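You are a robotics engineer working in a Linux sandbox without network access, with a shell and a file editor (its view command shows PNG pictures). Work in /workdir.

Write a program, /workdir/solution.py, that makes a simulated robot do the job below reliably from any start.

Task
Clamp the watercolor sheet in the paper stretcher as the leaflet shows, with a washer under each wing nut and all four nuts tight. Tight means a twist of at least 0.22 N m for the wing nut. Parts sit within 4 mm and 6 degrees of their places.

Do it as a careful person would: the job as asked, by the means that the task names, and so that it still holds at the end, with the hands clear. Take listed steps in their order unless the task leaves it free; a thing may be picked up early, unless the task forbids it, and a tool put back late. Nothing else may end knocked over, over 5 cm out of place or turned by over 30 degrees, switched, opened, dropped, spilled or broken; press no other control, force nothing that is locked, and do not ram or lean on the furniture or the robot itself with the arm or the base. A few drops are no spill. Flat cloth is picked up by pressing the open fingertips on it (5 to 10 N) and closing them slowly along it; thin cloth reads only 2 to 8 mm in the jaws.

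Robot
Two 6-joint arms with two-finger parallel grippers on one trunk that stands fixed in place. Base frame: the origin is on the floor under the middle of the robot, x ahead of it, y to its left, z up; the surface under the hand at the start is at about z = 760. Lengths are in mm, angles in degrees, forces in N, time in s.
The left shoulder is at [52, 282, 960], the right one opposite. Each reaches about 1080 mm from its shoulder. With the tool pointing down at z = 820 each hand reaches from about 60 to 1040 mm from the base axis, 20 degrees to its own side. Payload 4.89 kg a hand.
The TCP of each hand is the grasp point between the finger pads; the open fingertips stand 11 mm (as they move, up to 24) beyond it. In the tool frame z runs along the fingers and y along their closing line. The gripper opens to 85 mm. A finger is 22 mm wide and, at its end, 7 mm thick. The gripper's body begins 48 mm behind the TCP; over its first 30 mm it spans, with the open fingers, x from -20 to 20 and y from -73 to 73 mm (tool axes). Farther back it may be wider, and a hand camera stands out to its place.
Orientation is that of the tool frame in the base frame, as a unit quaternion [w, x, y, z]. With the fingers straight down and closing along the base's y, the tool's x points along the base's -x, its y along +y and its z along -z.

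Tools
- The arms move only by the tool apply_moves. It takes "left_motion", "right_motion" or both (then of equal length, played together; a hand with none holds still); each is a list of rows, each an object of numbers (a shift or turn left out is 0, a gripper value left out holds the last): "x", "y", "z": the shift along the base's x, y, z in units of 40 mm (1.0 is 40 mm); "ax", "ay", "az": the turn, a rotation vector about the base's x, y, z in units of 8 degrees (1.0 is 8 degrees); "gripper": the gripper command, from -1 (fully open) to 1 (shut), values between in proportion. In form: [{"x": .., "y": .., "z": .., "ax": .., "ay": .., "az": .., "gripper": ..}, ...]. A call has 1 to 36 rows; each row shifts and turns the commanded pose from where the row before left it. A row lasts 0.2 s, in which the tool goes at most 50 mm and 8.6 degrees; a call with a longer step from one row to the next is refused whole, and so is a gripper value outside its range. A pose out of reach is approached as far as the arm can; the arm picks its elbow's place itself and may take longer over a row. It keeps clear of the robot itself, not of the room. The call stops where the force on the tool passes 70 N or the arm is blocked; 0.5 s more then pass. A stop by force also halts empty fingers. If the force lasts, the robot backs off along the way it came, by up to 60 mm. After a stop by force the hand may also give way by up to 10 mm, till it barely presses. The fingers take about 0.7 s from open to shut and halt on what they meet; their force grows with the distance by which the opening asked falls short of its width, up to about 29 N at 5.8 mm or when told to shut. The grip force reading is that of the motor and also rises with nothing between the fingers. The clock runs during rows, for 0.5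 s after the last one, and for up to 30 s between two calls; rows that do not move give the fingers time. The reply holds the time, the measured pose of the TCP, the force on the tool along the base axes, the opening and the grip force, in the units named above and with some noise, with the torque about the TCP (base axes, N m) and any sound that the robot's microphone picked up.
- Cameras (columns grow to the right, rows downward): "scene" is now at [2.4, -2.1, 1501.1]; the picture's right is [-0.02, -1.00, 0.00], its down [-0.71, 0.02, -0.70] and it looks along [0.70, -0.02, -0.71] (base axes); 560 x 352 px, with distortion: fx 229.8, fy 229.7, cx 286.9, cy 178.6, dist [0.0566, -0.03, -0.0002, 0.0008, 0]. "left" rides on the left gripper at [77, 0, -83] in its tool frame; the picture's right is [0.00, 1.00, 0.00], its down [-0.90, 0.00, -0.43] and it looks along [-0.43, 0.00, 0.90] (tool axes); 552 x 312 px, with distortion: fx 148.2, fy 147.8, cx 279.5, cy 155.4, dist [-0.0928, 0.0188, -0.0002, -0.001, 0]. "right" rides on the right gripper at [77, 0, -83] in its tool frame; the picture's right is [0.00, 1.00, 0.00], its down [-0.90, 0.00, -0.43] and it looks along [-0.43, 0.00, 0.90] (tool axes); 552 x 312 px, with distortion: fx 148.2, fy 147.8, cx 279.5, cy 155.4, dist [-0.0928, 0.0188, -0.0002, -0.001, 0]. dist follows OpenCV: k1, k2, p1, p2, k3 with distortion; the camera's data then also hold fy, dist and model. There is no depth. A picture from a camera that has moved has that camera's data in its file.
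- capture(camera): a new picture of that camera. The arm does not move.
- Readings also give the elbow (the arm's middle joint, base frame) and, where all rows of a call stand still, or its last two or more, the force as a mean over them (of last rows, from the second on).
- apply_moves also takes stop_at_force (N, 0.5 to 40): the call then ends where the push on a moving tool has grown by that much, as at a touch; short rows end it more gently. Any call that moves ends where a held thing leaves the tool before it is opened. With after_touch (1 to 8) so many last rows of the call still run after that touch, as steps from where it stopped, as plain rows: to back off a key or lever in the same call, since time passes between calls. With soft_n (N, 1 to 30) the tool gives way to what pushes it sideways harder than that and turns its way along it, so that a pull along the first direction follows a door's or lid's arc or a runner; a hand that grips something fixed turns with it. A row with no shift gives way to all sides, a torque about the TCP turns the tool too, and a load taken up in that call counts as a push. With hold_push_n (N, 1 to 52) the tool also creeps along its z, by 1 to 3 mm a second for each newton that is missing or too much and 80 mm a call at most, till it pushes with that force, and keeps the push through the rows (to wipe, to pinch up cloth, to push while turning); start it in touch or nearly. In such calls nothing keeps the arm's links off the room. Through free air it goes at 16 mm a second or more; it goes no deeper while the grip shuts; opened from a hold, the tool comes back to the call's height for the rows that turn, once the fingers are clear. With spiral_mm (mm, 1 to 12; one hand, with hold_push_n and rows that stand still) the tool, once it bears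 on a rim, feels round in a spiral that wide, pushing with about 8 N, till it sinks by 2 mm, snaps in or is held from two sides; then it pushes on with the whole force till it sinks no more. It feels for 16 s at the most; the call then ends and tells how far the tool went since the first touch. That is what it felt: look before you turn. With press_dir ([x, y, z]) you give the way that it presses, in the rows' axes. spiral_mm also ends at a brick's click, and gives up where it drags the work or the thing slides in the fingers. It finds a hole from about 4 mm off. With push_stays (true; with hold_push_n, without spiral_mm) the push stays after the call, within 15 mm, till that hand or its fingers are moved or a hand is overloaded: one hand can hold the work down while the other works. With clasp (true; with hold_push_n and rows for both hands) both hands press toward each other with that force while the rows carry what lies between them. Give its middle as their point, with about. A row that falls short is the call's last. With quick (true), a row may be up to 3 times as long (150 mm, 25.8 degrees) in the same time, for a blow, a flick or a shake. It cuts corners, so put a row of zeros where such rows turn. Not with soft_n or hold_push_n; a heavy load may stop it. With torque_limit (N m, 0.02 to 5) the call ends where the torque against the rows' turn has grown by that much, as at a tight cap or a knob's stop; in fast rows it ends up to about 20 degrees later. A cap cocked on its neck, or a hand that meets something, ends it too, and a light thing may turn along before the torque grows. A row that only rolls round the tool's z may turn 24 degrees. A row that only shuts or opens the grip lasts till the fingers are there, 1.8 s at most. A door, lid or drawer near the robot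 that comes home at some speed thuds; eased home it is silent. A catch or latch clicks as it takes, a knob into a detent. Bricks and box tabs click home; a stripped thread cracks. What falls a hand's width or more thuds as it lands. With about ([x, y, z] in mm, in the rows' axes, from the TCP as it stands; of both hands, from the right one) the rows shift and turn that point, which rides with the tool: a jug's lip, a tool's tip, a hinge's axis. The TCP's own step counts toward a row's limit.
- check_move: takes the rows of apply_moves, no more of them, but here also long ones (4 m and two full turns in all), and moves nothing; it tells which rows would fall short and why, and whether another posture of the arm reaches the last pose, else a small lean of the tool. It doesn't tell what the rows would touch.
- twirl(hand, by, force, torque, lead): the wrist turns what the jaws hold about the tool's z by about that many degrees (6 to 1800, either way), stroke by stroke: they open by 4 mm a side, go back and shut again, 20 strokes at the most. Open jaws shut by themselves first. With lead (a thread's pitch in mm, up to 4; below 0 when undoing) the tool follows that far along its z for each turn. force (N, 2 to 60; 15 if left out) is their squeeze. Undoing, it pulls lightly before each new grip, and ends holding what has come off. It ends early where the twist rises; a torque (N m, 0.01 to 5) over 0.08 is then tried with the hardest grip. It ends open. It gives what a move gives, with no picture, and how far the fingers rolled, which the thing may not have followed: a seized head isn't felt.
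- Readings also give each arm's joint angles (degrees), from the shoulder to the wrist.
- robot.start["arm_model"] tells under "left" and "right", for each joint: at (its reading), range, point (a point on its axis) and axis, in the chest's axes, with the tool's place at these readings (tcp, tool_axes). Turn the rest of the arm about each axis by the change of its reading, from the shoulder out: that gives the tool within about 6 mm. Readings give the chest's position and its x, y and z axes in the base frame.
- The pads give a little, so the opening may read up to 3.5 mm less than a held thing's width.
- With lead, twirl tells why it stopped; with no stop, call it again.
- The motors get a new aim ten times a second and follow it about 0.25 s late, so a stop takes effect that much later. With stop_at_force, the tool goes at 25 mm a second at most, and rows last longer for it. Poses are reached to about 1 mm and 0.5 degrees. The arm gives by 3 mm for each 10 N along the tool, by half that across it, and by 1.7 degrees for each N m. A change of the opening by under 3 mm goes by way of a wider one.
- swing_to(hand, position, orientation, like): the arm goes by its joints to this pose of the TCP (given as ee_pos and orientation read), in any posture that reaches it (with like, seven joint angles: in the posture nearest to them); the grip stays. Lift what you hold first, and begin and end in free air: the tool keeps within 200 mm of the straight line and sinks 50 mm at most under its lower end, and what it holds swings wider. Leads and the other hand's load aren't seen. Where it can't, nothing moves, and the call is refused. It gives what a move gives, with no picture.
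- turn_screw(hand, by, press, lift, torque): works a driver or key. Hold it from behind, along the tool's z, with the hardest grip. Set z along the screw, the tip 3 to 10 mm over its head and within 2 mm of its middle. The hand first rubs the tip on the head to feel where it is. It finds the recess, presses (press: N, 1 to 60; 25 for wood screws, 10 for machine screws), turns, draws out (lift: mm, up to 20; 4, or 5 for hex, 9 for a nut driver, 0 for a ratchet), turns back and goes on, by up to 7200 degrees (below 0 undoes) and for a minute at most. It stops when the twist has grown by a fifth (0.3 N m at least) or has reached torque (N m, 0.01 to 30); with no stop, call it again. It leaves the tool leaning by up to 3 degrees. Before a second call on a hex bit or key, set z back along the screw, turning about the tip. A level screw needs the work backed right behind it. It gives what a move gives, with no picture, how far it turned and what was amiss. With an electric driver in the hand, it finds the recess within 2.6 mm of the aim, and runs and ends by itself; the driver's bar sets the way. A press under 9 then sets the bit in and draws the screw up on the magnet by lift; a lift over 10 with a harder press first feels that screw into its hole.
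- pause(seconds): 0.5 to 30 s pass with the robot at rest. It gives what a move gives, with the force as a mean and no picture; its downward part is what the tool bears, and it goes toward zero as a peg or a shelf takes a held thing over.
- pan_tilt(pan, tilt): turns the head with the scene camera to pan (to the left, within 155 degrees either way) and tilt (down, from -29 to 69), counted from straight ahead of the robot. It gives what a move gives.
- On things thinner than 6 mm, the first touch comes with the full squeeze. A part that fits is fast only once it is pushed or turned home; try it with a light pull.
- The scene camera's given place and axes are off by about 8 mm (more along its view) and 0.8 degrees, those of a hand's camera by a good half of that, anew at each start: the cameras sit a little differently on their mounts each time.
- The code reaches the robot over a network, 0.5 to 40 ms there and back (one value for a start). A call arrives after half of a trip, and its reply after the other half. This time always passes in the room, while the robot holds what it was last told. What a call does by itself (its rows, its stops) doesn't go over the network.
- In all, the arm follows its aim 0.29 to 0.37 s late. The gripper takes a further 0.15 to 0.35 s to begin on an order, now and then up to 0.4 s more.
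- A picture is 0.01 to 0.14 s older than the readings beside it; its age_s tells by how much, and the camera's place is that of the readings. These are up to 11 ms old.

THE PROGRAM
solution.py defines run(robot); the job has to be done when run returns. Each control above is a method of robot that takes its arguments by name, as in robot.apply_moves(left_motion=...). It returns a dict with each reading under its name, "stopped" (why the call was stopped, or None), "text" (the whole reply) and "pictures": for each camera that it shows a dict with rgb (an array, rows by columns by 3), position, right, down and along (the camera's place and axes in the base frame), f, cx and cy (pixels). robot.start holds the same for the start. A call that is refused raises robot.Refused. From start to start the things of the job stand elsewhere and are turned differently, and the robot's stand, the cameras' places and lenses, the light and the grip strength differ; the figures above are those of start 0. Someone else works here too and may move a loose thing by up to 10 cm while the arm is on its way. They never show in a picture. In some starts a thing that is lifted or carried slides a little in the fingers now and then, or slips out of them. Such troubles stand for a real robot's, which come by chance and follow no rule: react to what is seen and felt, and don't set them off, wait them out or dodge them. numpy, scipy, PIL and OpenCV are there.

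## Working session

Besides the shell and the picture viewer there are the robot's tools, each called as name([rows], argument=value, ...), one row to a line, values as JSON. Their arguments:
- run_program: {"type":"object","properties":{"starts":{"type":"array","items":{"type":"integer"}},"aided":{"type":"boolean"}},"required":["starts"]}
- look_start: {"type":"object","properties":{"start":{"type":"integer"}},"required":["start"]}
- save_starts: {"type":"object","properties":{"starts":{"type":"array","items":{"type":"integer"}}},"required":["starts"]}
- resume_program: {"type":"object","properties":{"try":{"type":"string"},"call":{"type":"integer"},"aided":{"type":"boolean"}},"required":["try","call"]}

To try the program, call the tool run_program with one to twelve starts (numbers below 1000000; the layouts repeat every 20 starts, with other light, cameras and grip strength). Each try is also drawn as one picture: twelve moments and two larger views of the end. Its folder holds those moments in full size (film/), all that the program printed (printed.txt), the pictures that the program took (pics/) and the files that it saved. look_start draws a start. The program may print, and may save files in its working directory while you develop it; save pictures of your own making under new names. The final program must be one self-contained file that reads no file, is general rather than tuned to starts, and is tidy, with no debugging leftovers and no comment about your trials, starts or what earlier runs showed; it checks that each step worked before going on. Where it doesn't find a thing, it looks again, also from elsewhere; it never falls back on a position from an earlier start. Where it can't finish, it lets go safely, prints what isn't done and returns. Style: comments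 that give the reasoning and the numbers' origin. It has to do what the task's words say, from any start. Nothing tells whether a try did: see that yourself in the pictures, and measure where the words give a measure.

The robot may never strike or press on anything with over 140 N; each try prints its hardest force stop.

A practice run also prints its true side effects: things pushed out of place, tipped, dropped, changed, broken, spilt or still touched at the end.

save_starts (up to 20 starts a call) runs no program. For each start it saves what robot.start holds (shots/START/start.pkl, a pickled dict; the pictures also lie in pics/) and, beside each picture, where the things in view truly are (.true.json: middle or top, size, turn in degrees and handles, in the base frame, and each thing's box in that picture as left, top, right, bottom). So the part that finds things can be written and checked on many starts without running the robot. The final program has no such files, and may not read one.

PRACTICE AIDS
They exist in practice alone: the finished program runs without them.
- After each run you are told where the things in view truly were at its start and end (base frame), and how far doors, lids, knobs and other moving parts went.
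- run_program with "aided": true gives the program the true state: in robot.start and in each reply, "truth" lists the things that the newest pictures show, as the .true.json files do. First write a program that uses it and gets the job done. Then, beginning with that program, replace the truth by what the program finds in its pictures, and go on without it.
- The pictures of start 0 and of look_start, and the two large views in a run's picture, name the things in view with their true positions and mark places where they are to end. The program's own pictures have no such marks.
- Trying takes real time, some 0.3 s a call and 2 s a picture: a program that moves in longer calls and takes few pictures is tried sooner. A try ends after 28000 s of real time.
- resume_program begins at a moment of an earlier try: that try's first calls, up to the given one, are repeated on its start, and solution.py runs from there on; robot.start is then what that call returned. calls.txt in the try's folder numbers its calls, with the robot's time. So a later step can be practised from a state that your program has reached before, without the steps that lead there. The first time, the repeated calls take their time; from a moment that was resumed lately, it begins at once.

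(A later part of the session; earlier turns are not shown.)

```bash
cd /workdir && wc -l src/*.py && cat src/f_job.py
```

```text
  174 src/a_geometry.py
  300 src/b_vision.py
  186 src/c_finding.py
  205 src/d_motion.py
  248 src/e_place.py
  644 src/f_job.py
 1757 total


# ------------------------------------------------------------------------------------------
# The job
# ------------------------------------------------------------------------------------------
PINCH = 14.0                    # how far the fingertips reach over the sheet's edge
NUT_TIPS = HUB_HEIGHT + 1.5     # the fingertips' height on a nut: on its wings, clear of the hub
WING_WIDTH = 3.6
CLEAR_OF_WINGS = 52.0           # the wings span 34 mm, and the nut may stand a little off the tool's axis
LEAD_IN = 0.7                   # half of the 1.4 mm that a nut sinks when its hole finds the stud
SNUG = 0.16                     # N m: over the 0.08 that a free nut takes
TIGHT = 0.31                    # N m: over the 0.22 asked by three times the sensor's noise
RIDING = 3.5                    # half of the 7 mm by which a lap that has not closed stands too high
TRIES = 10
# Where a bar goes from hand to hand: both arms reach it with level tools, and their wrists clear the table.
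# With the bar along x they would pass through their singular pose.
MEETING = flat((580, -60, TABLE_Z + 240), 30)


def pinch_axes(pitch):
    """Tool axes for a level edge: fingers one above the other, pointing along x and down by pitch."""
    return turn((0, pitch, 0)) @ np.array([[0, 0, 1], [-1, 0, 0], [0, -1, 0]], float)


def from_above(tips, opening, tilt=0.0):
    """The tool in a part's frame, closing along the part's y with its fingertips at this point."""
    return Pose(tips, downward(0, tilt)) * Pose(-UP * fingertip(opening))


NUT_GRASP = from_above(UP * NUT_TIPS, WING_WIDTH)


class Load:
    """What a hand holds: its pose in the tool's frame, and the way back to where it was taken."""

    def __init__(self, shape, held, taken_at, width, opening):
        self.shape, self.held, self.width, self.opening = shape, held, width, opening
        self.way = [taken_at]
        self.on_stud = False


class Job(Workplace):
    def persist(self, step, *arguments):
        """Tries a step again after a slip or a miss."""
        for attempt in range(TRIES):
            try:
                return step(*arguments, attempt)
            except Setback as setback:
                print("SETBACK", setback)  #D
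                reason = setback
                self.let_go()
        raise Unfinished(reason)

    def let_go(self):
        """Puts what is still held back where it was taken, and raises the hands."""
        self.measured_by = None
        for hand in (self.left, self.right):
            try:
                if hand.holding and (not hand.load.on_stud or self.draw_off(hand)):
                    self.put_back(hand)
            except Setback:
                if hand.holding:
                    hand.shift(UP * (TABLE_Z - hand.pose.p[2]), step=4, stop_at_force=4)
            if hand.load:
                self.expect(hand.load.shape, hand.pose * hand.load.held, dropped=not hand.holding)
                self.release(hand)
            if hand.pose.p[2] < TRAVEL_Z - 3:
                hand.shift(-25 * hand.pose.R[:, 2], step=8)
                hand.shift(UP * max(0.0, TRAVEL_Z - hand.pose.p[2]))

    def put_back(self, hand):
        taken_at, *way = hand.load.way
        if hand.load.shape is SHEET:        # it has to leave the studs the way it came
            for pose in way[::-1]:
                hand.go(pose, step=15)
        else:
            hand.travel(taken_at.moved(UP * 25))
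        hand.move(taken_at, step=4, stop_at_force=5)

    def draw_off(self, hand):
        """Lifts the load off its stud, unless it is fast there and the stretcher would come along.

        A corner of the stretcher weighs 2.5 N or more, a bar under 0.7 N.
        """
        for rise in (4, 14):
            hand.shift(UP * rise, step=2)
            if hand.lift() < -1.8:
                hand.shift(-UP * (rise + 2), step=2, stop_at_force=5)
                return False
        hand.load.on_stud = False
        return True

    def release(self, hand):
        opening, hand.load = hand.load.opening, None
        hand.grip(opening)

    def take(self, hand, shape, pose, goal, width, opening, slack):
        """Grips a part with the tool at `goal` and lifts it.

        The fingers may land on something beside the part, up to `slack` short of the goal.
        """
        hand.travel(goal * Pose(-UP * 30), opening)
        self.confirm(hand, shape, pose)
        hand.settle(goal * Pose(-UP * 14))
        if hand.move(goal, step=4, stop_at_force=5):
            hand.shift(UP * 1.0)
            if lean(-goal.R[:, 2]) > 15 and opening > width + 8:     # the lower finger has met the table
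                hand.grip(width + 4)
                if hand.move(goal, step=2, stop_at_force=5):
                    hand.shift(UP * 1.0)
        elif shape is NUT:                  # it will be turned about the tool's axis
            hand.settle(goal)
        if np.linalg.norm(hand.pose.p - goal.p) > slack:
            raise Setback(f"the fingers do not get down beside the {shape.name}")
        hand.grip(0)
        if not 0.6 * width < hand.opening < width + 3:
            hand.grip(opening)
            raise Setback(f"the fingers did not get hold of the {shape.name}")
        # The pads centre the part between them and square it up; along them it stays as it lay.
        held = Pose((hand.pose.inverse() * pose).p * (1, 0, 1), goal.R.T @ pose.R)
        hand.load = Load(shape, held, hand.pose, width, opening)
        self.seen[shape].pop(0)
        hand.go(hand.pose.moved(UP * 25), step=10)

    # ---------------------------------------------------------------------------- the sheet
    def lay_sheet(self, attempt):
        """The left hand pinches an edge; the right one's camera watches from above the stretcher."""
        if not (attempt and self.sheet_is_on()):
            hand, sheet = self.locate(SHEET)
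            if apart(sheet.p, self.base.p) < 250:
                self.park(hand)
            self.see_base(self.right)
            # x runs from the pinched edge into the sheet, and across the stretcher from the left.
            across = flat((0, 0, 0), 90 * (abs(wrap(self.base.yaw, 180)) < 45))
            self.pinch_sheet(hand, facing(sheet * across, -45) * across.inverse(), across)
            self.hang_sheet(hand, across)
            if not self.sheet_is_on():
                raise Setback("the sheet does not lie flat on the stretcher")
        self.fitted.append((SHEET, Pose(UP * BASE_SIZE[2])))

    def sheet_is_on(self):
        """Whether all four holes are well down their studs.  It lies flat unless that fits clearly worse."""
        view = self.see_base(self.use(self.right))
        lying, free = (fit(SHEET, self.base * Pose(UP * BASE_SIZE[2]), [view], freedom)
                       for freedom in ((2, 2, 0, 0, 0, 1), (5, 5, 5, 3, 3, 3)))
        sheet = lying if lying.quality > free.quality - 0.1 else free
        holes = (self.base.inverse() * sheet)(np.c_[STUDS, np.zeros(4)])
        print("  holes", np.abs(holes[:, :2] - STUDS).max().round(1), holes[:, 2], round(lying.quality, 2), round(free.quality, 2))  #D
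        if sheet.quality < 0.35:
            return False
        self.expect(SHEET, sheet)
        return np.abs(holes[:, :2] - STUDS).max() < 5 and holes[:, 2].max() < BASE_SIZE[2] + 12

    def pinch_sheet(self, hand, sheet, across):
        """Takes the edge that overhangs the rest.  The tool must point down by 36 degrees to clear the table."""
        half = np.abs(across.R[:, 0]) @ SHEET_SIZE / 2
        edge = flat((sheet * across)((PINCH / 2 - half, 0, 0.4)), (sheet * across).yaw)

        def pinching(pitch):
            return edge * Pose(R=pinch_axes(pitch)) * Pose(-UP * (fingertip(0) - PINCH / 2))

        grasp = pinching(36).moved(UP * 1.0)
        hand.travel(grasp.moved(-40 * grasp.R[:, 2] + 20 * UP), 14)
        self.confirm(hand, SHEET, sheet)
        hand.settle(grasp.moved(-25 * grasp.R[:, 2]))
        hand.move(grasp, stop_at_force=5)
        if np.linalg.norm(hand.pose.p - grasp.p) > 5:
            raise Setback("the lower finger does not get under the sheet")
        hand.grip(0)
        if hand.opening < 0.5:
            hand.grip(14)
            raise Setback("the fingers did not get hold of the sheet")
        # The sheet lies flat between the pads as soon as it is off its rest.
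        held = pinching(0).inverse() * edge * Pose((half - PINCH / 2, 0, -0.4))
        hand.load = Load(SHEET, held * across.inverse(), hand.pose, SHEET_SIZE[2], 16)
        self.seen[SHEET].pop(0)
        for pitch, height, step in ((30, 30, 8), (15, 90, 20)):
            hand.load.way.append(pinching(pitch).moved(UP * height))
            hand.go(hand.load.way[-1], step=step)

    def hang_sheet(self, hand, across):
        """Hooks the far holes over their studs, then lowers the near ones over theirs."""
        load, base = hand.load, facing(self.base * across, -90)
        half, stud = np.abs(across.R[:, 0]) @ SHEET_SIZE / 2, np.abs(across.R[:2, 0]) @ STUDS[0]
        held, pinch = load.held * across, Pose((PINCH / 2 - half, 0, 0))
        self.measured_by = None

        def measured(expected, freedom):
            """The pads fix the sheet's plane, but it may have turned or slid between them."""
            view = self.right.look()
            starts = [expected * pinch * flat((0, 0, 0), yaw) * pinch.inverse() for yaw in (0, -8, 8)]
            pose = best_of([fit(SHEET, p * across.inverse(), [view], freedom, (10, 6, 4, 2, 1.5), p.R)
                            for p in starts], 0.0)
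            print("  sheet", round(pose.quality, 2), round(pose.holes, 2), base.inverse()(pose.p), rotvec(base.R.T @ pose.R @ across.R))  #D
            if pose.quality < 0.3:
                raise Setback("the sheet is not where the hand should have it")
            return pose * across

        def carrying(height):
            """The tool with the sheet's far end down by 16 degrees, its far holes this high over the studs."""
            return base * Pose((stud, 0, STUD_TOP + height), turn((0, 16, 0))) * Pose((-stud, 0, 0)) * held.inverse()

        def lying(pitch, back):
            """The sheet with its far edge on the base, drawn back so that the near holes meet their studs."""
            return base * Pose((half - back, 0, BASE_SIZE[2] - 1), turn((0, pitch, 0))) * Pose((-half, 0, 0))

        def prying(pitch, back):
            """The tool for that pose of the sheet, at 34 degrees so that its body clears the table."""
            return lying(pitch, back) * pinch * Pose(R=turn((0, 34 - pitch, 0))) * pinch.inverse() * held.inverse()

        load.way.append(carrying(18))
        hand.go(carrying(18), step=25)
        for attempt in range(4):
            for height in (8, 4):
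                held = hand.pose.inverse() * measured(hand.pose * held, (6, 6, 1.5, 0.5, 0.7, 4))
                hand.settle(carrying(height), held((stud, 0, 0)))
            hooked = carrying(BASE_SIZE[2] - STUD_TOP + 2.5)
            hand.move(hooked, step=5, stop_at_force=3)
            far_holes = base.inverse()(measured(hand.pose * held, (6, 6, 5, 1, 4, 4))((stud, 0, 0)))
            print("  far holes", far_holes, hand.pose.p[2] - hooked.p[2])  #D
            if far_holes[2] < BASE_SIZE[2] + 14 and hand.pose.p[2] < hooked.p[2] + 10:
                break
            hand.go(carrying(12), step=8)
        else:
            raise Setback("the sheet's far holes do not go over their studs")

        over = np.degrees(np.arcsin((STUD_TOP - BASE_SIZE[2] + 5) / (half + stud)))
        low = np.degrees(np.arcsin(15 / (2 * half - PINCH)))     # room for the lower finger
        load.way += [hooked, prying(16, 0)]
        hand.go(prying(16, 0), prying(over, 2.5), step=4)
        for along, beside in ((0, 0), (0, 0), (-2, 0), (2, 0), (0, 1.5), (0, -1.5)):
            near_holes = base.inverse()(measured(lying(over, 2.5), (4, 4, 1.5, 0.5, 1, 2))((-stud, 0, 0)))
            beside += (hand.pose.p - prying(over, 2.5).p) @ base.R[:, 1] - near_holes[1]
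            aside = base.R @ (along, beside, 0)
            hand.settle(prying(over, 2.5).moved(aside), held(pinch.p))
            down = prying(low, 3).moved(aside)
            hand.move(prying((over + low) / 2, 3).moved(aside), down, step=2, stop_at_force=5)
            print("  near holes", near_holes, aside, hand.pose.p[2] - down.p[2])  #D
            if hand.pose.p[2] < down.p[2] + 6:
                self.release(hand)
                hand.shift(-25 * base.R[:, 0], step=8)
                return
            hand.go(prying(over, 2.5).moved(aside), step=4)
        raise Setback("the sheet's near holes do not go over their studs")

    # ------------------------------------------------------------- bars, washers and nuts
    def grasp_for(self, hand, pose, seat, tips, width):
        """The tool's pose on a part: upright, or leaning as little as it takes to reach both places."""
        def spare(grasp):
            return min(hand.spare((where * grasp).moved(UP * 55)) for where in (pose, self.base * seat))

        grasps = [from_above(tips, width, tilt) for tilt in (0, -10, 10, -20, 20)]
        return pose * max(grasps, key=lambda grasp: min(spare(grasp), MARGIN))

    def in_hand(self, hand, view):
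        """A bar's pose in the fingers is plain to see; they hide too much of a nut."""
        load = hand.load
        if load.shape.holes:
            starts = [hand.pose * load.held * Pose((x, 0, 0), turn((0, pitch, 0)))
                      for x, pitch in ((0, 0), (0, -8), (0, 8), (-10, 0), (10, 0))]
            poses = [fit(load.shape, p, [view], (10, 1, 1, 0, 5, 0.5), (6, 4, 2, 1.5), p.R) for p in starts]
            pose = max(poses, key=lambda p: p.quality + 0.2 * p.holes + 0.03 * (p is poses[0]))
            if pose.quality < 0.4:
                raise Setback(f"the {load.shape.name} does not sit well in the fingers")
            now = hand.pose.inverse() * pose
            print("  held", round(pose.quality, 2), now.p - load.held.p, rotvec(now.R @ load.held.R.T))  #D
            load.held = now

    def to_stud(self, hand, seat, depth):
        """Carries the load over its stud or studs and lowers it till it touches; short of `depth`, it feels round.

        `seat` is its place in the stretcher's frame.  Returns the tool's height with the load on the studs' tips.
        """
        load = hand.load

        def goal(height):
            rise = STUD_TOP - load.shape.mouth - seat.p[2] + height
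            return (self.base * seat).moved(UP * rise) * load.held.inverse()

        for _ in range(2):
            self.know_base(hand)
            self.measured_by = None
            hand.travel(goal(30))
            view = hand.look()
            self.in_hand(hand, view)
            base = self.refit_base(self.base, view, (3, 3, 0, 0, 0, 1), (4, 2, 1.5))
            print("  hover base", round(base.quality, 2), (base.p - self.base.p)[:2], round(base.yaw - self.base.yaw, 2))  #D
< truncated lines 296-355 >
....push(hand, corner * (21, -7, 0))
                self.push(hand, corner * (-7, 21, 0))
            height = self.touch(hand, top)
            print("LAP", corner, round(height, 2))  #D
            if height < RIDING:
                return 0.0
        return height

    def pose_on(self, hand, shape, seat):
        """The pose of the part on this seat, or None.  Its outline shows, and its colour over what lay there."""
        view = self.see_base(hand)
        pose = fit(shape, self.base * seat, [view], (2, 2, 0, 0, 0, 1), (3, 2, 1.5))
        if shape is WASHER:
            covers = sample(view.colour("mahogany"), view.project(pose(disc(7.5, WASHER_HEIGHT)))[None]).mean() < 0.15
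        else:
            covers = contrast(shape, pose, [view]) > 0.2
        print("CHECK", shape.name, round(pose.quality, 2), (self.base * seat).inverse()(pose.p), covers)  #D
        # The camera looks aslant at a long bar, so one that rides high seems to lie farther off.
        if not covers or pose.quality < 0.35 or apart(pose.p, self.base(seat.p)) > (6 if shape is LONG_BAR else 3):
            return None
        heights = [self.close_lap(vec(end, np.sign(seat.p[1]), 1)) for end in (1, -1)] if shape is LONG_BAR else [0.0]
        return (self.base * seat).moved(UP * np.mean(heights))

    def turn_over(self, hand, shape, pose):
        """Passes a bar that has rolled over to the other hand, which takes it by its upper face.

        The hands grip it 55 mm apart and each makes half of the turn.
        """
        other, pose = self.other(hand), facing(pose, 0)
        if rolled_by(pose) == -90 * hand.side:      # its upper face has to look toward the other hand
            pose = pose * flat((0, 0, 0), 180)
        roll = abs(rolled_by(pose)) * hand.side
        width = BAR_HEIGHT if roll % 180 else BAR_WIDTH
        self.take(hand, shape, pose, rolled(pose, -roll) * from_above(vec(35, 0, -3), width), width, width + 13, 6.5)
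        giving = rolled(MEETING, roll / 2) * hand.load.held.inverse()
        hand.travel(Pose(giving.p, downward(MEETING.yaw)))
        hand.go(giving)
        grasp, clear = from_above(vec(-20, 0, -3), BAR_WIDTH), Pose(-UP * 150)
        taking = hand.pose * hand.load.held * grasp
        other.travel(Pose((taking * clear).p, downward(MEETING.yaw)), 39)
        other.go(taking * clear, taking * Pose(-UP * 45))
        other.settle(taking * Pose(-UP * 25))
        other.move(taking, step=4, stop_at_force=5)
        other.grip(0)
        if abs(other.opening - BAR_WIDTH) < 4:
            lying = facing(self.base * Pose(UP * (SHEET_TOP + BAR_HEIGHT / 2)), other.bearing(self.base.p))
            other.load = Load(shape, grasp.inverse(), lying * grasp, BAR_WIDTH, 39)
            self.release(hand)
        empty = other if hand.load else hand
        empty.grip(39)
        for each in (empty, self.other(empty)):
            each.shift(-80 * each.pose.R[:, 2])
        self.park(empty)

    def put_washer(self, hand, pose, seat, attempt):
        """The tips reach just past its underside; a new try takes it another way round."""
        pose, aim = flat(pose.p, (0, 60, -60)[attempt % 3]), flat(seat.p, -self.base.yaw)
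        self.take(hand, WASHER, pose, self.grasp_for(hand, pose, aim, -UP * 1.0, 20), 20, 32, 4.5)
        self.slide_on(hand, aim, [vec(), vec(1, 1), vec(-2, -2)])

    def put_bar(self, hand, shape, pose, seat, attempt):
        """The camera stays on the near side of the hand or beside it, off the leaflet."""
        if rolled_by(pose):
            self.turn_over(hand, shape, pose)
            raise Setback(f"the {shape.name} has rolled over")      # so it is laid down, the right way up
        aim = self.base.inverse() * facing(self.base * seat, np.clip(pose.yaw, -20, 20))
        tips = vec((0, -18, 8)[attempt % 3], 0, -3.0)       # its near end has to stay in the picture
        self.take(hand, shape, pose, self.grasp_for(hand, pose, aim, tips, BAR_WIDTH), BAR_WIDTH, 39, 6.5)
        # The laps only pass each other with every bar outward in the play of its holes.
        out, along = unit(seat.p * (1, 1, 0)), seat.R[:, 0]
        self.slide_on(hand, aim, [2 * out, out + 1.5 * along, out - 3 * along, 3 * along - out])
        self.push(hand, 9 * out)

    def put_on(self, shape, seat, attempt):
        """A bar or a washer.  One that got onto its studs in a failed try stays there if it is down."""
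        def down(pose):
            return pose is not None and pose.p[2] < self.base(seat.p)[2] + 1

        pose = self.pose_on(self.hand_for(self.base(seat.p)), shape, seat) if attempt else None
        if not down(pose):
            if pose is None:
                hand, pose = self.locate(shape, self.base(seat.p) if shape is WASHER else None)
            else:
                hand, pose = self.hand_for(pose.p), facing(pose, 0)
                self.expect(shape, pose)
            self.know_base(hand)
            if shape is WASHER:
                self.put_washer(hand, pose, seat, attempt)
            else:
                self.put_bar(hand, shape, pose, seat, attempt)
            pose = self.pose_on(hand, shape, seat)
            if pose is None:
                self.expect(shape, self.base * seat, dropped=True)
            if not down(pose):
                raise Setback(f"the {shape.name} is not in its place")
        self.fitted.append((shape, seat))

    def take_nut(self, hand, nut):
        """Takes a nut however it lies.  Returns by how much the tool has to tilt for it to stand."""
        axis = nut.R[:, 2]
        if lean(axis) < 35:
            nut = facing(nut, 0)
            self.take(hand, NUT, nut, nut * NUT_GRASP, WING_WIDTH, 18, 5)
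            return 0
        # Taken from above, it comes upright as the tool tilts; the tilt raises the camera's side.
        bearing = hand.bearing(nut.p)
        yaw = bearing + np.clip(wrap(heading(-axis) - bearing), -168, 168)
        if abs(nut.R[2, 1]) < 0.6:      # tipped onto one wing: by the other
            corners = nut(NUT.corners)
            grasp = Pose(corners[corners[:, 2].argsort()[-6:]].mean(0) - UP * 7, downward(yaw))
            self.take(hand, NUT, nut, grasp * Pose(-UP * fingertip(WING_WIDTH)), WING_WIDTH, 18, 3.5)
            return min(lean(axis), 65)
        # On its side: across the wings' tips, 2.5 mm over what the hub lies on.
        grasp = Pose(nut(UP * 19), downward(yaw, -10))
        grasp.p[2] = max(nut(UP * 5)[2] - HUB_RADIUS, TABLE_Z) + 2.5
        self.take(hand, NUT, nut, grasp * Pose(-UP * fingertip(33)), 33, 46, 3.5)
        return 65

    def stand_nut(self, hand, tilt):
        """Stands the held nut on the sheet inside the frame, where either hand can take it squarely."""
        spot, R = self.base(UP * SHEET_TOP), downward()
        if tilt:        # the hand needs room, so the nut goes to the far end of the frame's opening
            k = int(abs(self.base.R[1, 1]) > 0.7)
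            along = self.base.R[:, k] * -hand.side * np.sign(self.base.R[1, k])
            spot, R = spot + along * (STUDS[0, k] - BAR_WIDTH / 2 - 35), downward(heading(-along), tilt)
        part = Pose(R=R) * hand.load.held
        goal = Pose(spot - vec(*part.p[:2], part(NUT.corners)[:, 2].min()), R)
        hand.travel(Pose(goal.p + UP * 60, downward(tool_yaw(goal))))
        hand.go(goal.moved(UP * 40))
        hand.settle(goal.moved(UP * 8))
        hand.shift(-UP * 10, step=1.2, stop_at_force=3)
        print("STAND", hand.pose.p - goal.p)  #D
        self.release(hand)
        hand.shift(-30 * R[:, 2] + 10 * UP, step=8)
        self.expect(NUT, flat(spot))

    def start_nut(self, hand, seat):
        """Turns the held nut onto its thread, and keeps hold till a light pull shows it fast."""
        bearing = hand.bearing(self.base(seat.p))
        for _ in range(4):
            tips = self.to_stud(hand, flat(seat.p, bearing + 100 - self.base.yaw), LEAD_IN)
            hand.play(roll_rows(-250), hold_push_n=4, torque_limit=0.15)
            print("  fore", round(tips - hand.pose.p[2], 2), hand.reading("force"))  #D
            if not self.draw_off(hand):
                hand.load = None
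                return
        raise Setback("the wing nut does not take the thread")

    def grip_wings(self, hand):
        """Shuts on a nut's wings.  The pads turn a free nut into line, unless its wings stand right across."""
        for _ in range(4):
            hand.grip(0)
            width = hand.opening
            if 2 < width < 7:
                return
            hand.grip(CLEAR_OF_WINGS)
            if width <= 2:
                break
            if abs(width - 2 * HUB_RADIUS) < 2:
                hand.shift(UP * 2.5)
            else:
                hand.play(roll_rows(-70 * np.sign(hand.wound(hand.pose) - hand.bearing(hand.pose.p))))
        raise Setback("the fingers lost the wing nut")

    def wind_back(self, hand):
        """Lets go, turns back by half a turn, where the wings stand as before, and grips them again.

        The arm springs down by about 1.5 mm when its push is let off, so it is raised by as much.
        """
        upright = rotvec(downward(tool_yaw(hand.pose)) @ hand.pose.R.T)
        hand.play([grip_row(CLEAR_OF_WINGS), row(UP * 1.5, upright)] + roll_rows(180))
        self.grip_wings(hand)

    def pull_tight(self, hand):
        """Turns the held nut on in small steps till it is tight.  False if it runs free instead.

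        On its washer the twist grows by 0.01 N m a degree, and at 0.5 N m the whole stretcher turns.
        """
        twists = [0.0]
        while len(twists) < 8 or (max(twists[-3:]) > 0.1 and len(twists) < 26):
            twists.append(hand.reading("ft_torque")[2])
            if hand.opening > 2 and (min(twists[-2:]) > TIGHT or twists[-1] > TIGHT + 0.1):
                print("TWIST", np.array(twists), hand.opening, hand.pose.p)  #D
                return True
            if hand.roll_left < 0:
                self.wind_back(hand)
            hand.play(roll_rows(-3, 1.5))
        print("TWIST free", np.array(twists), hand.opening, hand.pose.p)  #D
        return False

    def tighten(self, hand):
        """Runs the held nut down its thread in half turns, which end up to 20 degrees after it is snug."""
        for _ in range(20):
            if hand.roll_left < 45:
                self.wind_back(hand)
            if hand.play(roll_rows(-hand.roll_left, 15), hold_push_n=4, torque_limit=SNUG) and self.pull_tight(hand):
                return
        raise Setback("the wing nut does not get tight")

    def hand_at(self, place):
        """The hand for a stud's nut: the right one, on whose side the nuts lie, if it reaches."""
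        return self.use(self.right if self.right.reaches(place) else self.left)

    def nut_on(self, hand, seat):
        """The pose of the nut on a stud, or None."""
        self.see_base(hand)
        place = self.base(seat.p)
        starts = [flat(place + UP * 3, yaw) for yaw in range(0, 180, 12)]
        nut = fit_nut(starts, self.nut_views(hand, place), 3, (2, 2, 3, 0, 0, 20))
        print("nut on", nut.p - place, round(nut.quality, 2))  #D
        if nut.quality < 0.25 or apart(nut.p, place) > 4:
            return None
        return flat((*place[:2], np.clip(nut.p[2], place[2], TABLE_Z + STUD_TOP)), nut.yaw)

    def go_to_nut(self, hand, nut):
        """Grips a nut on its stud with room in the wrist for tightening."""
        goal = facing(nut, hand.bearing(nut.p)) * NUT_GRASP
        hand.travel(goal.moved(UP * 22), 24)
        hand.settle(goal.moved(UP * 12))
        hand.move(goal, step=4, stop_at_force=5)
        if hand.pose.p[2] > goal.p[2] + 4:
            raise Setback("the fingers do not get down beside the wing nut")
        self.measured_by = None
        self.grip_wings(hand)

    def retighten(self, hand, nut):
        self.go_to_nut(hand, nut)
        if not self.pull_tight(hand):
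            self.tighten(hand)

    def fit_nut(self, seat, attempt):
        """One that got onto its thread in a failed try is only tightened."""
        target = self.base(seat.p)
        nut = self.nut_on(self.hand_at(target), seat) if attempt else None
        if nut is not None:
            hand = self.hand_at(target)
            self.retighten(hand, nut)
        else:
            for _ in range(4):
                hand, nut = self.locate(NUT, target)
                self.know_base(hand)
                tilt = self.take_nut(hand, nut)
                square = lean(nut.R[:, 2]) < 8 and np.linalg.norm((NUT_GRASP * hand.load.held).p) < 3
                if square and hand.reaches(target):
                    break
                self.stand_nut(hand, tilt)
            else:
                raise Setback("the wing nut cannot be taken squarely")
            self.start_nut(hand, seat)
            self.tighten(hand)
        nut = hand.pose * NUT_GRASP.inverse()
        hand.grip(30)
        if nut.p[2] > target[2] + 5:
            raise Unfinished("a wing nut binds before it is down on its washer")
        self.see_base(hand)
        print("NUT", self.base.inverse()(nut.p) - seat.p)  #D
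        self.fitted.append((NUT, flat(seat.p, nut.yaw - self.base.yaw)))

    def check_nut(self, seat, attempt):
        """Tightening one nut may ease its neighbours, so each is tried once more."""
        hand = self.hand_at(self.base(seat.p))
        self.know_base(hand)
        nut = self.nut_on(hand, seat) if attempt else self.base * seat
        if nut is None:
            raise Setback("the wing nut is not seen on its stud")
        self.retighten(hand, nut)
        hand.grip(30)

    def steps(self):
        """The leaflet's steps.  Nuts go on crosswise, which clamps the sheet evenly."""
        yield "the sheet", self.lay_sheet, ()
        for side in (1, -1):
            yield "a short bar", self.put_on, (SHORT_BAR, flat((side * STUD_X, 0, SHEET_TOP + 7), 90))
        for side in (1, -1):
            yield "a long bar", self.put_on, (LONG_BAR, flat((0, side * STUD_Y, SHEET_TOP + 7)))
        for stud in STUDS:
            yield "a washer", self.put_on, (WASHER, flat((*stud, FRAME_TOP)))
        for stud in STUDS:
            yield "a wing nut", self.fit_nut, (flat((*stud, NUT_SEAT)),)
        for shape, seat in list(self.fitted):
            if shape is NUT:
                yield "the check of a wing nut", self.check_nut, (seat,)


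def run(robot):
    job, doing = Job(robot), "the survey"
    try:
        job.survey()
        for doing, step, arguments in job.steps():
            print("==", doing)  #D
            job.persist(step, *arguments)
        print("Done: the sheet is clamped and all four wing nuts are tight.")
    except (Unfinished, Setback) as reason:
        print(f"Not done: {doing} and what follows ({reason}).")
        job.let_go()
    if job.origin is not None:
        for hand in (job.left, job.right):
            job.park(hand)
```

```bash
cd /workdir && cat src/e_place.py
```

```text
# ------------------------------------------------------------------------------------------
# The workplace: what is where
# ------------------------------------------------------------------------------------------
LEVELS = TABLE_Z + np.array([0.0, BOARD_HEIGHT, PEG_HEIGHT, SHEET_TOP, FRAME_TOP])     # what a small part may lie on

# Camera places (from the middle of the sheet's board), yaws and tilts.  They differ widely in yaw
# and tilt because the cameras are calibrated on them.
SURVEY = {"left": [((-70, 40, 240), 0, 0), ((-20, 30, 200), 80, 15), ((-20, 190, 200), -80, 0),
                   ((-90, 110, 150), 0, -25), ((-40, 0, 210), 0, 10)],
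          "right": [((-70, -480, 250), 0, 10), ((-70, -740, 250), 0, 10), ((-30, -790, 210), 80, 15),
                    ((-30, -660, 210), -80, 0), ((-100, -760, 150), 0, -25)]}
CLOTH_YS = {"left": (-220, 330), "right": (-950, -390)}
SEARCH_YS = {"left": (-100, 120), "right": (-320, -540, -760)}


class Workplace:
    """Knows the table, the stretcher and the loose parts, and looks again when they are not where they were."""

    def __init__(self, robot):
        self.rig = Rig(robot)
        self.left, self.right = self.rig.left, self.rig.right
        self.origin = self.base = None
        self.measured_by = None         # the hand whose camera has seen the stretcher since it was last touched
        self.fitted = []                # (shape, pose in the stretcher's frame)
        self.fallen = {}
        self.doubted = vec()            # where a part seemed to be gone at the last look before the grip
        self.seen = {shape: [] for shape in (SHEET, SHORT_BAR, LONG_BAR, WASHER, NUT)}

    def first_views(self):
        yield from (View(self.rig.robot.start["pictures"][name]) for name in ("scene", "left"))
        for y, tilt in ((350, 0), (500, -10), (150, -10)):
            yield self.left.look_from(vec(520, y, 1120), 0, tilt)

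    def survey(self):
        """Finds the sheet, which tells how the table is laid out, then calibrates and looks around."""
        sheets = (find_sheet([view], (400, 1050, -100, 750), TABLE_Z + REST_HEIGHT) for view in self.first_views())
        sheet = next((s for s in sheets if s is not None), None)
        if sheet is None:
            raise Unfinished("the sheet was not found")
        self.origin = origin = vec(sheet.p[0] - 36, sheet.p[1], TABLE_Z)
        views = {self.left: [], self.right: []}
        for stations in zip(SURVEY["left"], SURVEY["right"]):
            self.rig.move_both(*(eye(origin + place, yaw, tilt) for place, yaw, tilt in stations))
            for hand in views:
                views[hand].append(hand.look())
        for hand in views:
            area = (origin[0] - 170, origin[0] + 130, *(origin[1] + CLOTH_YS[hand.name]))
            hand.mount = calibrate(views[hand], area)
            print(hand.name, hand.mount)  #D
            hand.cast = np.median([v.cast for v in views[hand]], 0)
            for view in views[hand]:
                view.cast = hand.cast
                view.set_mount(hand.mount)
        self.base = flat(origin - (0, 300, 0), 90)
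        self.base = self.find_base(views[self.right][0]) or self.base
        self.seen[SHEET] = [sheet]
        washers = find_washers(views[self.left][:1], self.strip(-200, 200), [TABLE_Z + PEG_HEIGHT])
        self.seen[WASHER] = sorted(washers[:4], key=lambda p: p.p[1])
        bars = find_bars(views[self.right], self.strip(-1020, -150))
        for shape in BARS:
            self.seen[shape] = [p for _, s, p in bars if s is shape and not rolled_by(p)][:2]
        self.seen[NUT] = distinct(brass_spots(views[self.right], self.strip(-1020, -150)))[:5]
        print("base", self.base.p, self.base.yaw, {s.name: [p.p.round() for p in v] for s, v in self.seen.items()})  #D

    def strip(self, y_from, y_to):
        """The table from its front edge to the leaflet."""
        return self.origin[0] - 220, self.origin[0] + 180, self.origin[1] + y_from, self.origin[1] + y_to

    def park(self, hand):
        rest = eye(self.origin + (-70, 200 if hand is self.left else -760, 230))
        if np.linalg.norm(hand.pose.p - rest.p) > 20:
            hand.travel(rest, FULL_OPENING)

    def other(self, hand):
        return self.left if hand is self.right else self.right

    def use(self, hand):
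        """Gets the other hand out of this one's way."""
        self.park(self.other(hand))
        return hand

    def hand_for(self, place, target=None):
        """The hand on a part's side; on the stretcher, the other if only that can take it to its target."""
        y = place[1] - self.origin[1]
        hand = self.left if y > -160 else self.right
        if -480 < y < -120 and target is not None:
            hand = max(hand, self.other(hand), key=lambda h: h.reaches(place) and h.reaches(target))
        return self.use(hand)

    def cover(self, base):
        return [(shape, base * seat) for shape, seat in self.fitted]

    def refit_base(self, start, view, freedom, reaches):
        """The stretcher by its rim, or by the frame once the four bars hide most of that."""
        framed = sum(shape in BARS for shape, _ in self.fitted) == 4
        hidden = [] if framed else self.cover(start)
        hidden += [(hand.load.shape, hand.pose * hand.load.held) for hand in (self.left, self.right) if hand.load]
        return fit(FRAME if framed else BASE, start, [view], freedom, reaches, hidden=hidden)

    def find_base(self, view):
        """Where it was, or else wherever wood shows: all over it, beside the sheet, or with the bars."""
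        def refined(start, far=True):
            start = self.refit_base(start, view, ON_LEVEL, (8, 6, 4)) if far else start
            pose = self.refit_base(start, view, ON_LEVEL, (4, 2, 1.5))
            rim = view.project(outline(BASE, pose, view)[0])
            pose.quality *= ramp(sample(view.clear, rim[None]).mean(), 0.3, 0.7)     # one edge alone proves nothing
            return pose

        poses = [refined(self.base, far=False), refined(self.base)]
        if best_of(poses, 0.6) is None:
            for border in (np.inf, 12, 38):
                starts = patches([view], "wood", self.strip(-620, 20), TABLE_Z + SHEET_TOP, *BASE_SIZE[:2], 2, border)
                poses += [refined(facing(p.moved(-UP * SHEET_TOP), self.base.yaw)) for p in starts]
        print("  base fits", [(p.p[:2], round(p.yaw, 2), round(p.quality, 2)) for p in sorted(poses, key=lambda p: -p.quality)[:2]])  #D
        # Something that has fallen onto it may hide half of its rim; that will do where it has not moved.
        return best_of([p for p in poses if p.quality > 0.45 or apart(p.p, self.base.p) < 3], 0.3)

    def see_base(self, hand):
        """Measures the stretcher from above, its length across the picture.  Returns the view.

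        The camera stands 40 mm short of the middle, so that the fingers hide none of the studs.
        """
        for short, height in ((40, 260), (40, 260), (70, 340), (20, 220)):
            yaw = facing(self.base * flat((0, 0, 0), 90), 45 * hand.side).yaw
            view = hand.look_from(self.base(UP * height) - short * toward(yaw), yaw)
            base = self.find_base(view)
            if base is not None:
                stayed = apart(base.p, self.base.p) < 35 and abs(wrap(base.yaw - self.base.yaw)) < 25
                self.base = base
                if stayed:
                    self.measured_by = hand
                    return view
        raise Setback("the stretcher was not found")

    def know_base(self, hand):
        if self.measured_by is not hand:
            self.see_base(hand)

    def is_fitted(self, shape, pose):
        """A nut on any stud may be fast there, so it never counts as loose."""
        if shape is NUT:
            return any(apart(self.base((*stud, 0)), pose.p) < 6 for stud in STUDS)
        return any(s is shape and apart(where.p, pose.p) < 10 for s, where in self.cover(self.base))

    def spot(self, shape, view):
        """Rough poses of the parts of one kind in a view, with how likely each is to be a loose one."""
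        y = view.camera.p[1] - self.origin[1]
        area = self.strip(y - 280, y + 280)
        if shape is SHEET:
            found = [(p.quality, p) for p in [find_sheet([view], area, TABLE_Z + REST_HEIGHT)] if p is not None]
        elif shape is NUT:
            found = [(p.contrast, p) for p in brass_spots([view], area)]
        elif shape is WASHER:
            found = [(p.quality, p) for p in find_washers([view], area, LEVELS)]
        else:
            found = [(p.contrast, p) for p in bar_spots(shape, [view], area)]
        fitted = np.zeros(view.rgb.shape[:2], np.uint8)
        for other, where in self.cover(self.base)[1:]:          # all but the sheet
            fitted |= view.paint(other.solids, where, 4)
        shares = [sample(fitted, view.project(p(shape.spine))[None]).mean() for _, p in found]
        return [(score * (1 - 0.7 * share), p) for (score, p), share in zip(found, shares)]

    def expect(self, shape, pose, dropped=False):
        """Notes where to look first for a part.  One that fell may have bounced, so it is looked for from above."""
        if dropped:
            self.fallen[shape] = vec(*pose.p[:2], TABLE_Z)
        else:
            self.seen[shape].insert(0, pose)

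    def guesses(self, shape):
        """Where a loose part may be: where one fell or was seen, then what new pictures of the table show."""
        if shape in self.fallen:
            place = self.fallen.pop(shape)
            view = self.hand_for(place).look_from(place + (-40, 0, 240), 0, 0, FULL_OPENING)
            yield from self.likeliest(shape, [(score - apart(p.p, place) / 400, p) for score, p in self.spot(shape, view)], 2)
        while self.seen[shape]:
            yield self.seen[shape].pop(0)
        hands = (self.left, self.right) if shape in (SHEET, WASHER) else (self.right, self.left)
        for x, yaw, opening in ((-50, 0, FULL_OPENING), (-10, 70, 20)):
            for hand in hands:
                self.use(hand)
                found = []
                for y in SEARCH_YS[hand.name]:
                    view = hand.look_from(self.origin + (x, y - yaw * hand.side, 240), yaw * hand.side, 10, opening)
                    found += self.spot(shape, view)
                yield from self.likeliest(shape, found, 4)

    def likeliest(self, shape, found, count):
        return distinct(p for _, p in sorted(found, key=lambda f: -f[0]) if not self.is_fitted(shape, p))[:count]

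    def locate(self, shape, target=None):
        """The hand to use and the exact pose of a loose part, from close pictures by that hand."""
        inspect = {SHEET: self.inspect_sheet, WASHER: self.inspect_washer, NUT: self.inspect_nut}
        for guess in self.guesses(shape):
            hand = self.use(self.left) if shape is SHEET else self.hand_for(guess.p, target)
            try:
                pose = inspect.get(shape, self.inspect_bar)(hand, shape, guess)
            except Setback:
                continue
            print("locate", shape.name, guess.p, "->", pose and (pose.p, round(pose.yaw, 1), round(lean(pose.R[:, 2]), 1)))  #D
            if pose is not None and not self.is_fitted(shape, pose):
                self.expect(shape, pose)        # till it is in the hand
                return hand, pose
        raise Unfinished(f"no loose {shape.name} was found")

    def confirm(self, hand, shape, pose):
        """A last look at whether a part is still there.  Where it is found at the same place again, that look errs."""
        again = fit(shape, pose, [hand.look()], (3, 3, 1, 0, 0, 3), (4, 2, 1.5))
        print("take", shape.name, again.p - pose.p, round(again.quality, 2))  #D
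        if (again.quality < 0.25 or apart(again.p, pose.p) > 3) and apart(pose.p, self.doubted) > 3:
            self.doubted = pose.p
            raise Setback(f"the {shape.name} has been moved")

    def inspect_sheet(self, hand, shape, guess):
        views = [hand.look_from(guess.p + (-40, y, 200), 0, 10, FULL_OPENING) for y in (-40, 90)]
        return find_sheet(views, around(guess.p, 260), guess.p[2])

    def inspect_bar(self, hand, shape, guess):
        """Looks across it, which shows the way that its laps face, and then twice along it."""
        start = facing(flat(guess.p, guess.yaw), 0)
        aside = start.R[:, 1] * (-1 if start.R[0, 1] > 0 else 1)       # toward the robot, off the leaflet
        views = [hand.look_from(start(UP * 140) + 110 * aside, heading(-aside), -15, 40),
                 hand.look_from(start((-55, 0, 140)) + 120 * aside, start.yaw),
                 hand.look_from(start((-55, 0, 170)), start.yaw)]
        return measure_bar(shape, start, views)

    def inspect_washer(self, hand, shape, guess):
        views = [hand.look_from(guess.p + (-20, y, 150), 0, 0, 32) for y in (-60, 0)]
        near = [p for p in find_washers(views, around(guess.p, 50), LEVELS) if not self.is_fitted(shape, p)]
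        print("  washer", [(p.p, p.quality) for p in near])  #D
        return min(near, key=lambda p: apart(p.p, guess.p), default=None)

    def nut_views(self, hand, place):
        return [hand.look_from(place + (-20, y, 150), 0, 0, 20) for y in (-90, 90, 0)]

    def inspect_nut(self, hand, shape, guess):
        views = self.nut_views(hand, guess.p)
        pose = find_nut(views, guess.p)
        print("  nut", pose and (pose.p, round(pose.quality, 2), lean(pose.R[:, 2])))  #D
        if pose is None:
            return None
        # A free fit's lean is unsure by 10 degrees, so the nut stands unless that fits clearly worse.
        level = min(LEVELS, key=lambda z: abs(z - pose.p[2]))
        start = flat((*pose.p[:2], level if abs(level - pose.p[2]) < 4.5 else pose.p[2]), pose.yaw)
        upright = fit_nut([start], views, 1, (3, 3, 0, 0, 0, 5))
        return upright if upright.quality > pose.quality - 0.08 else pose
```

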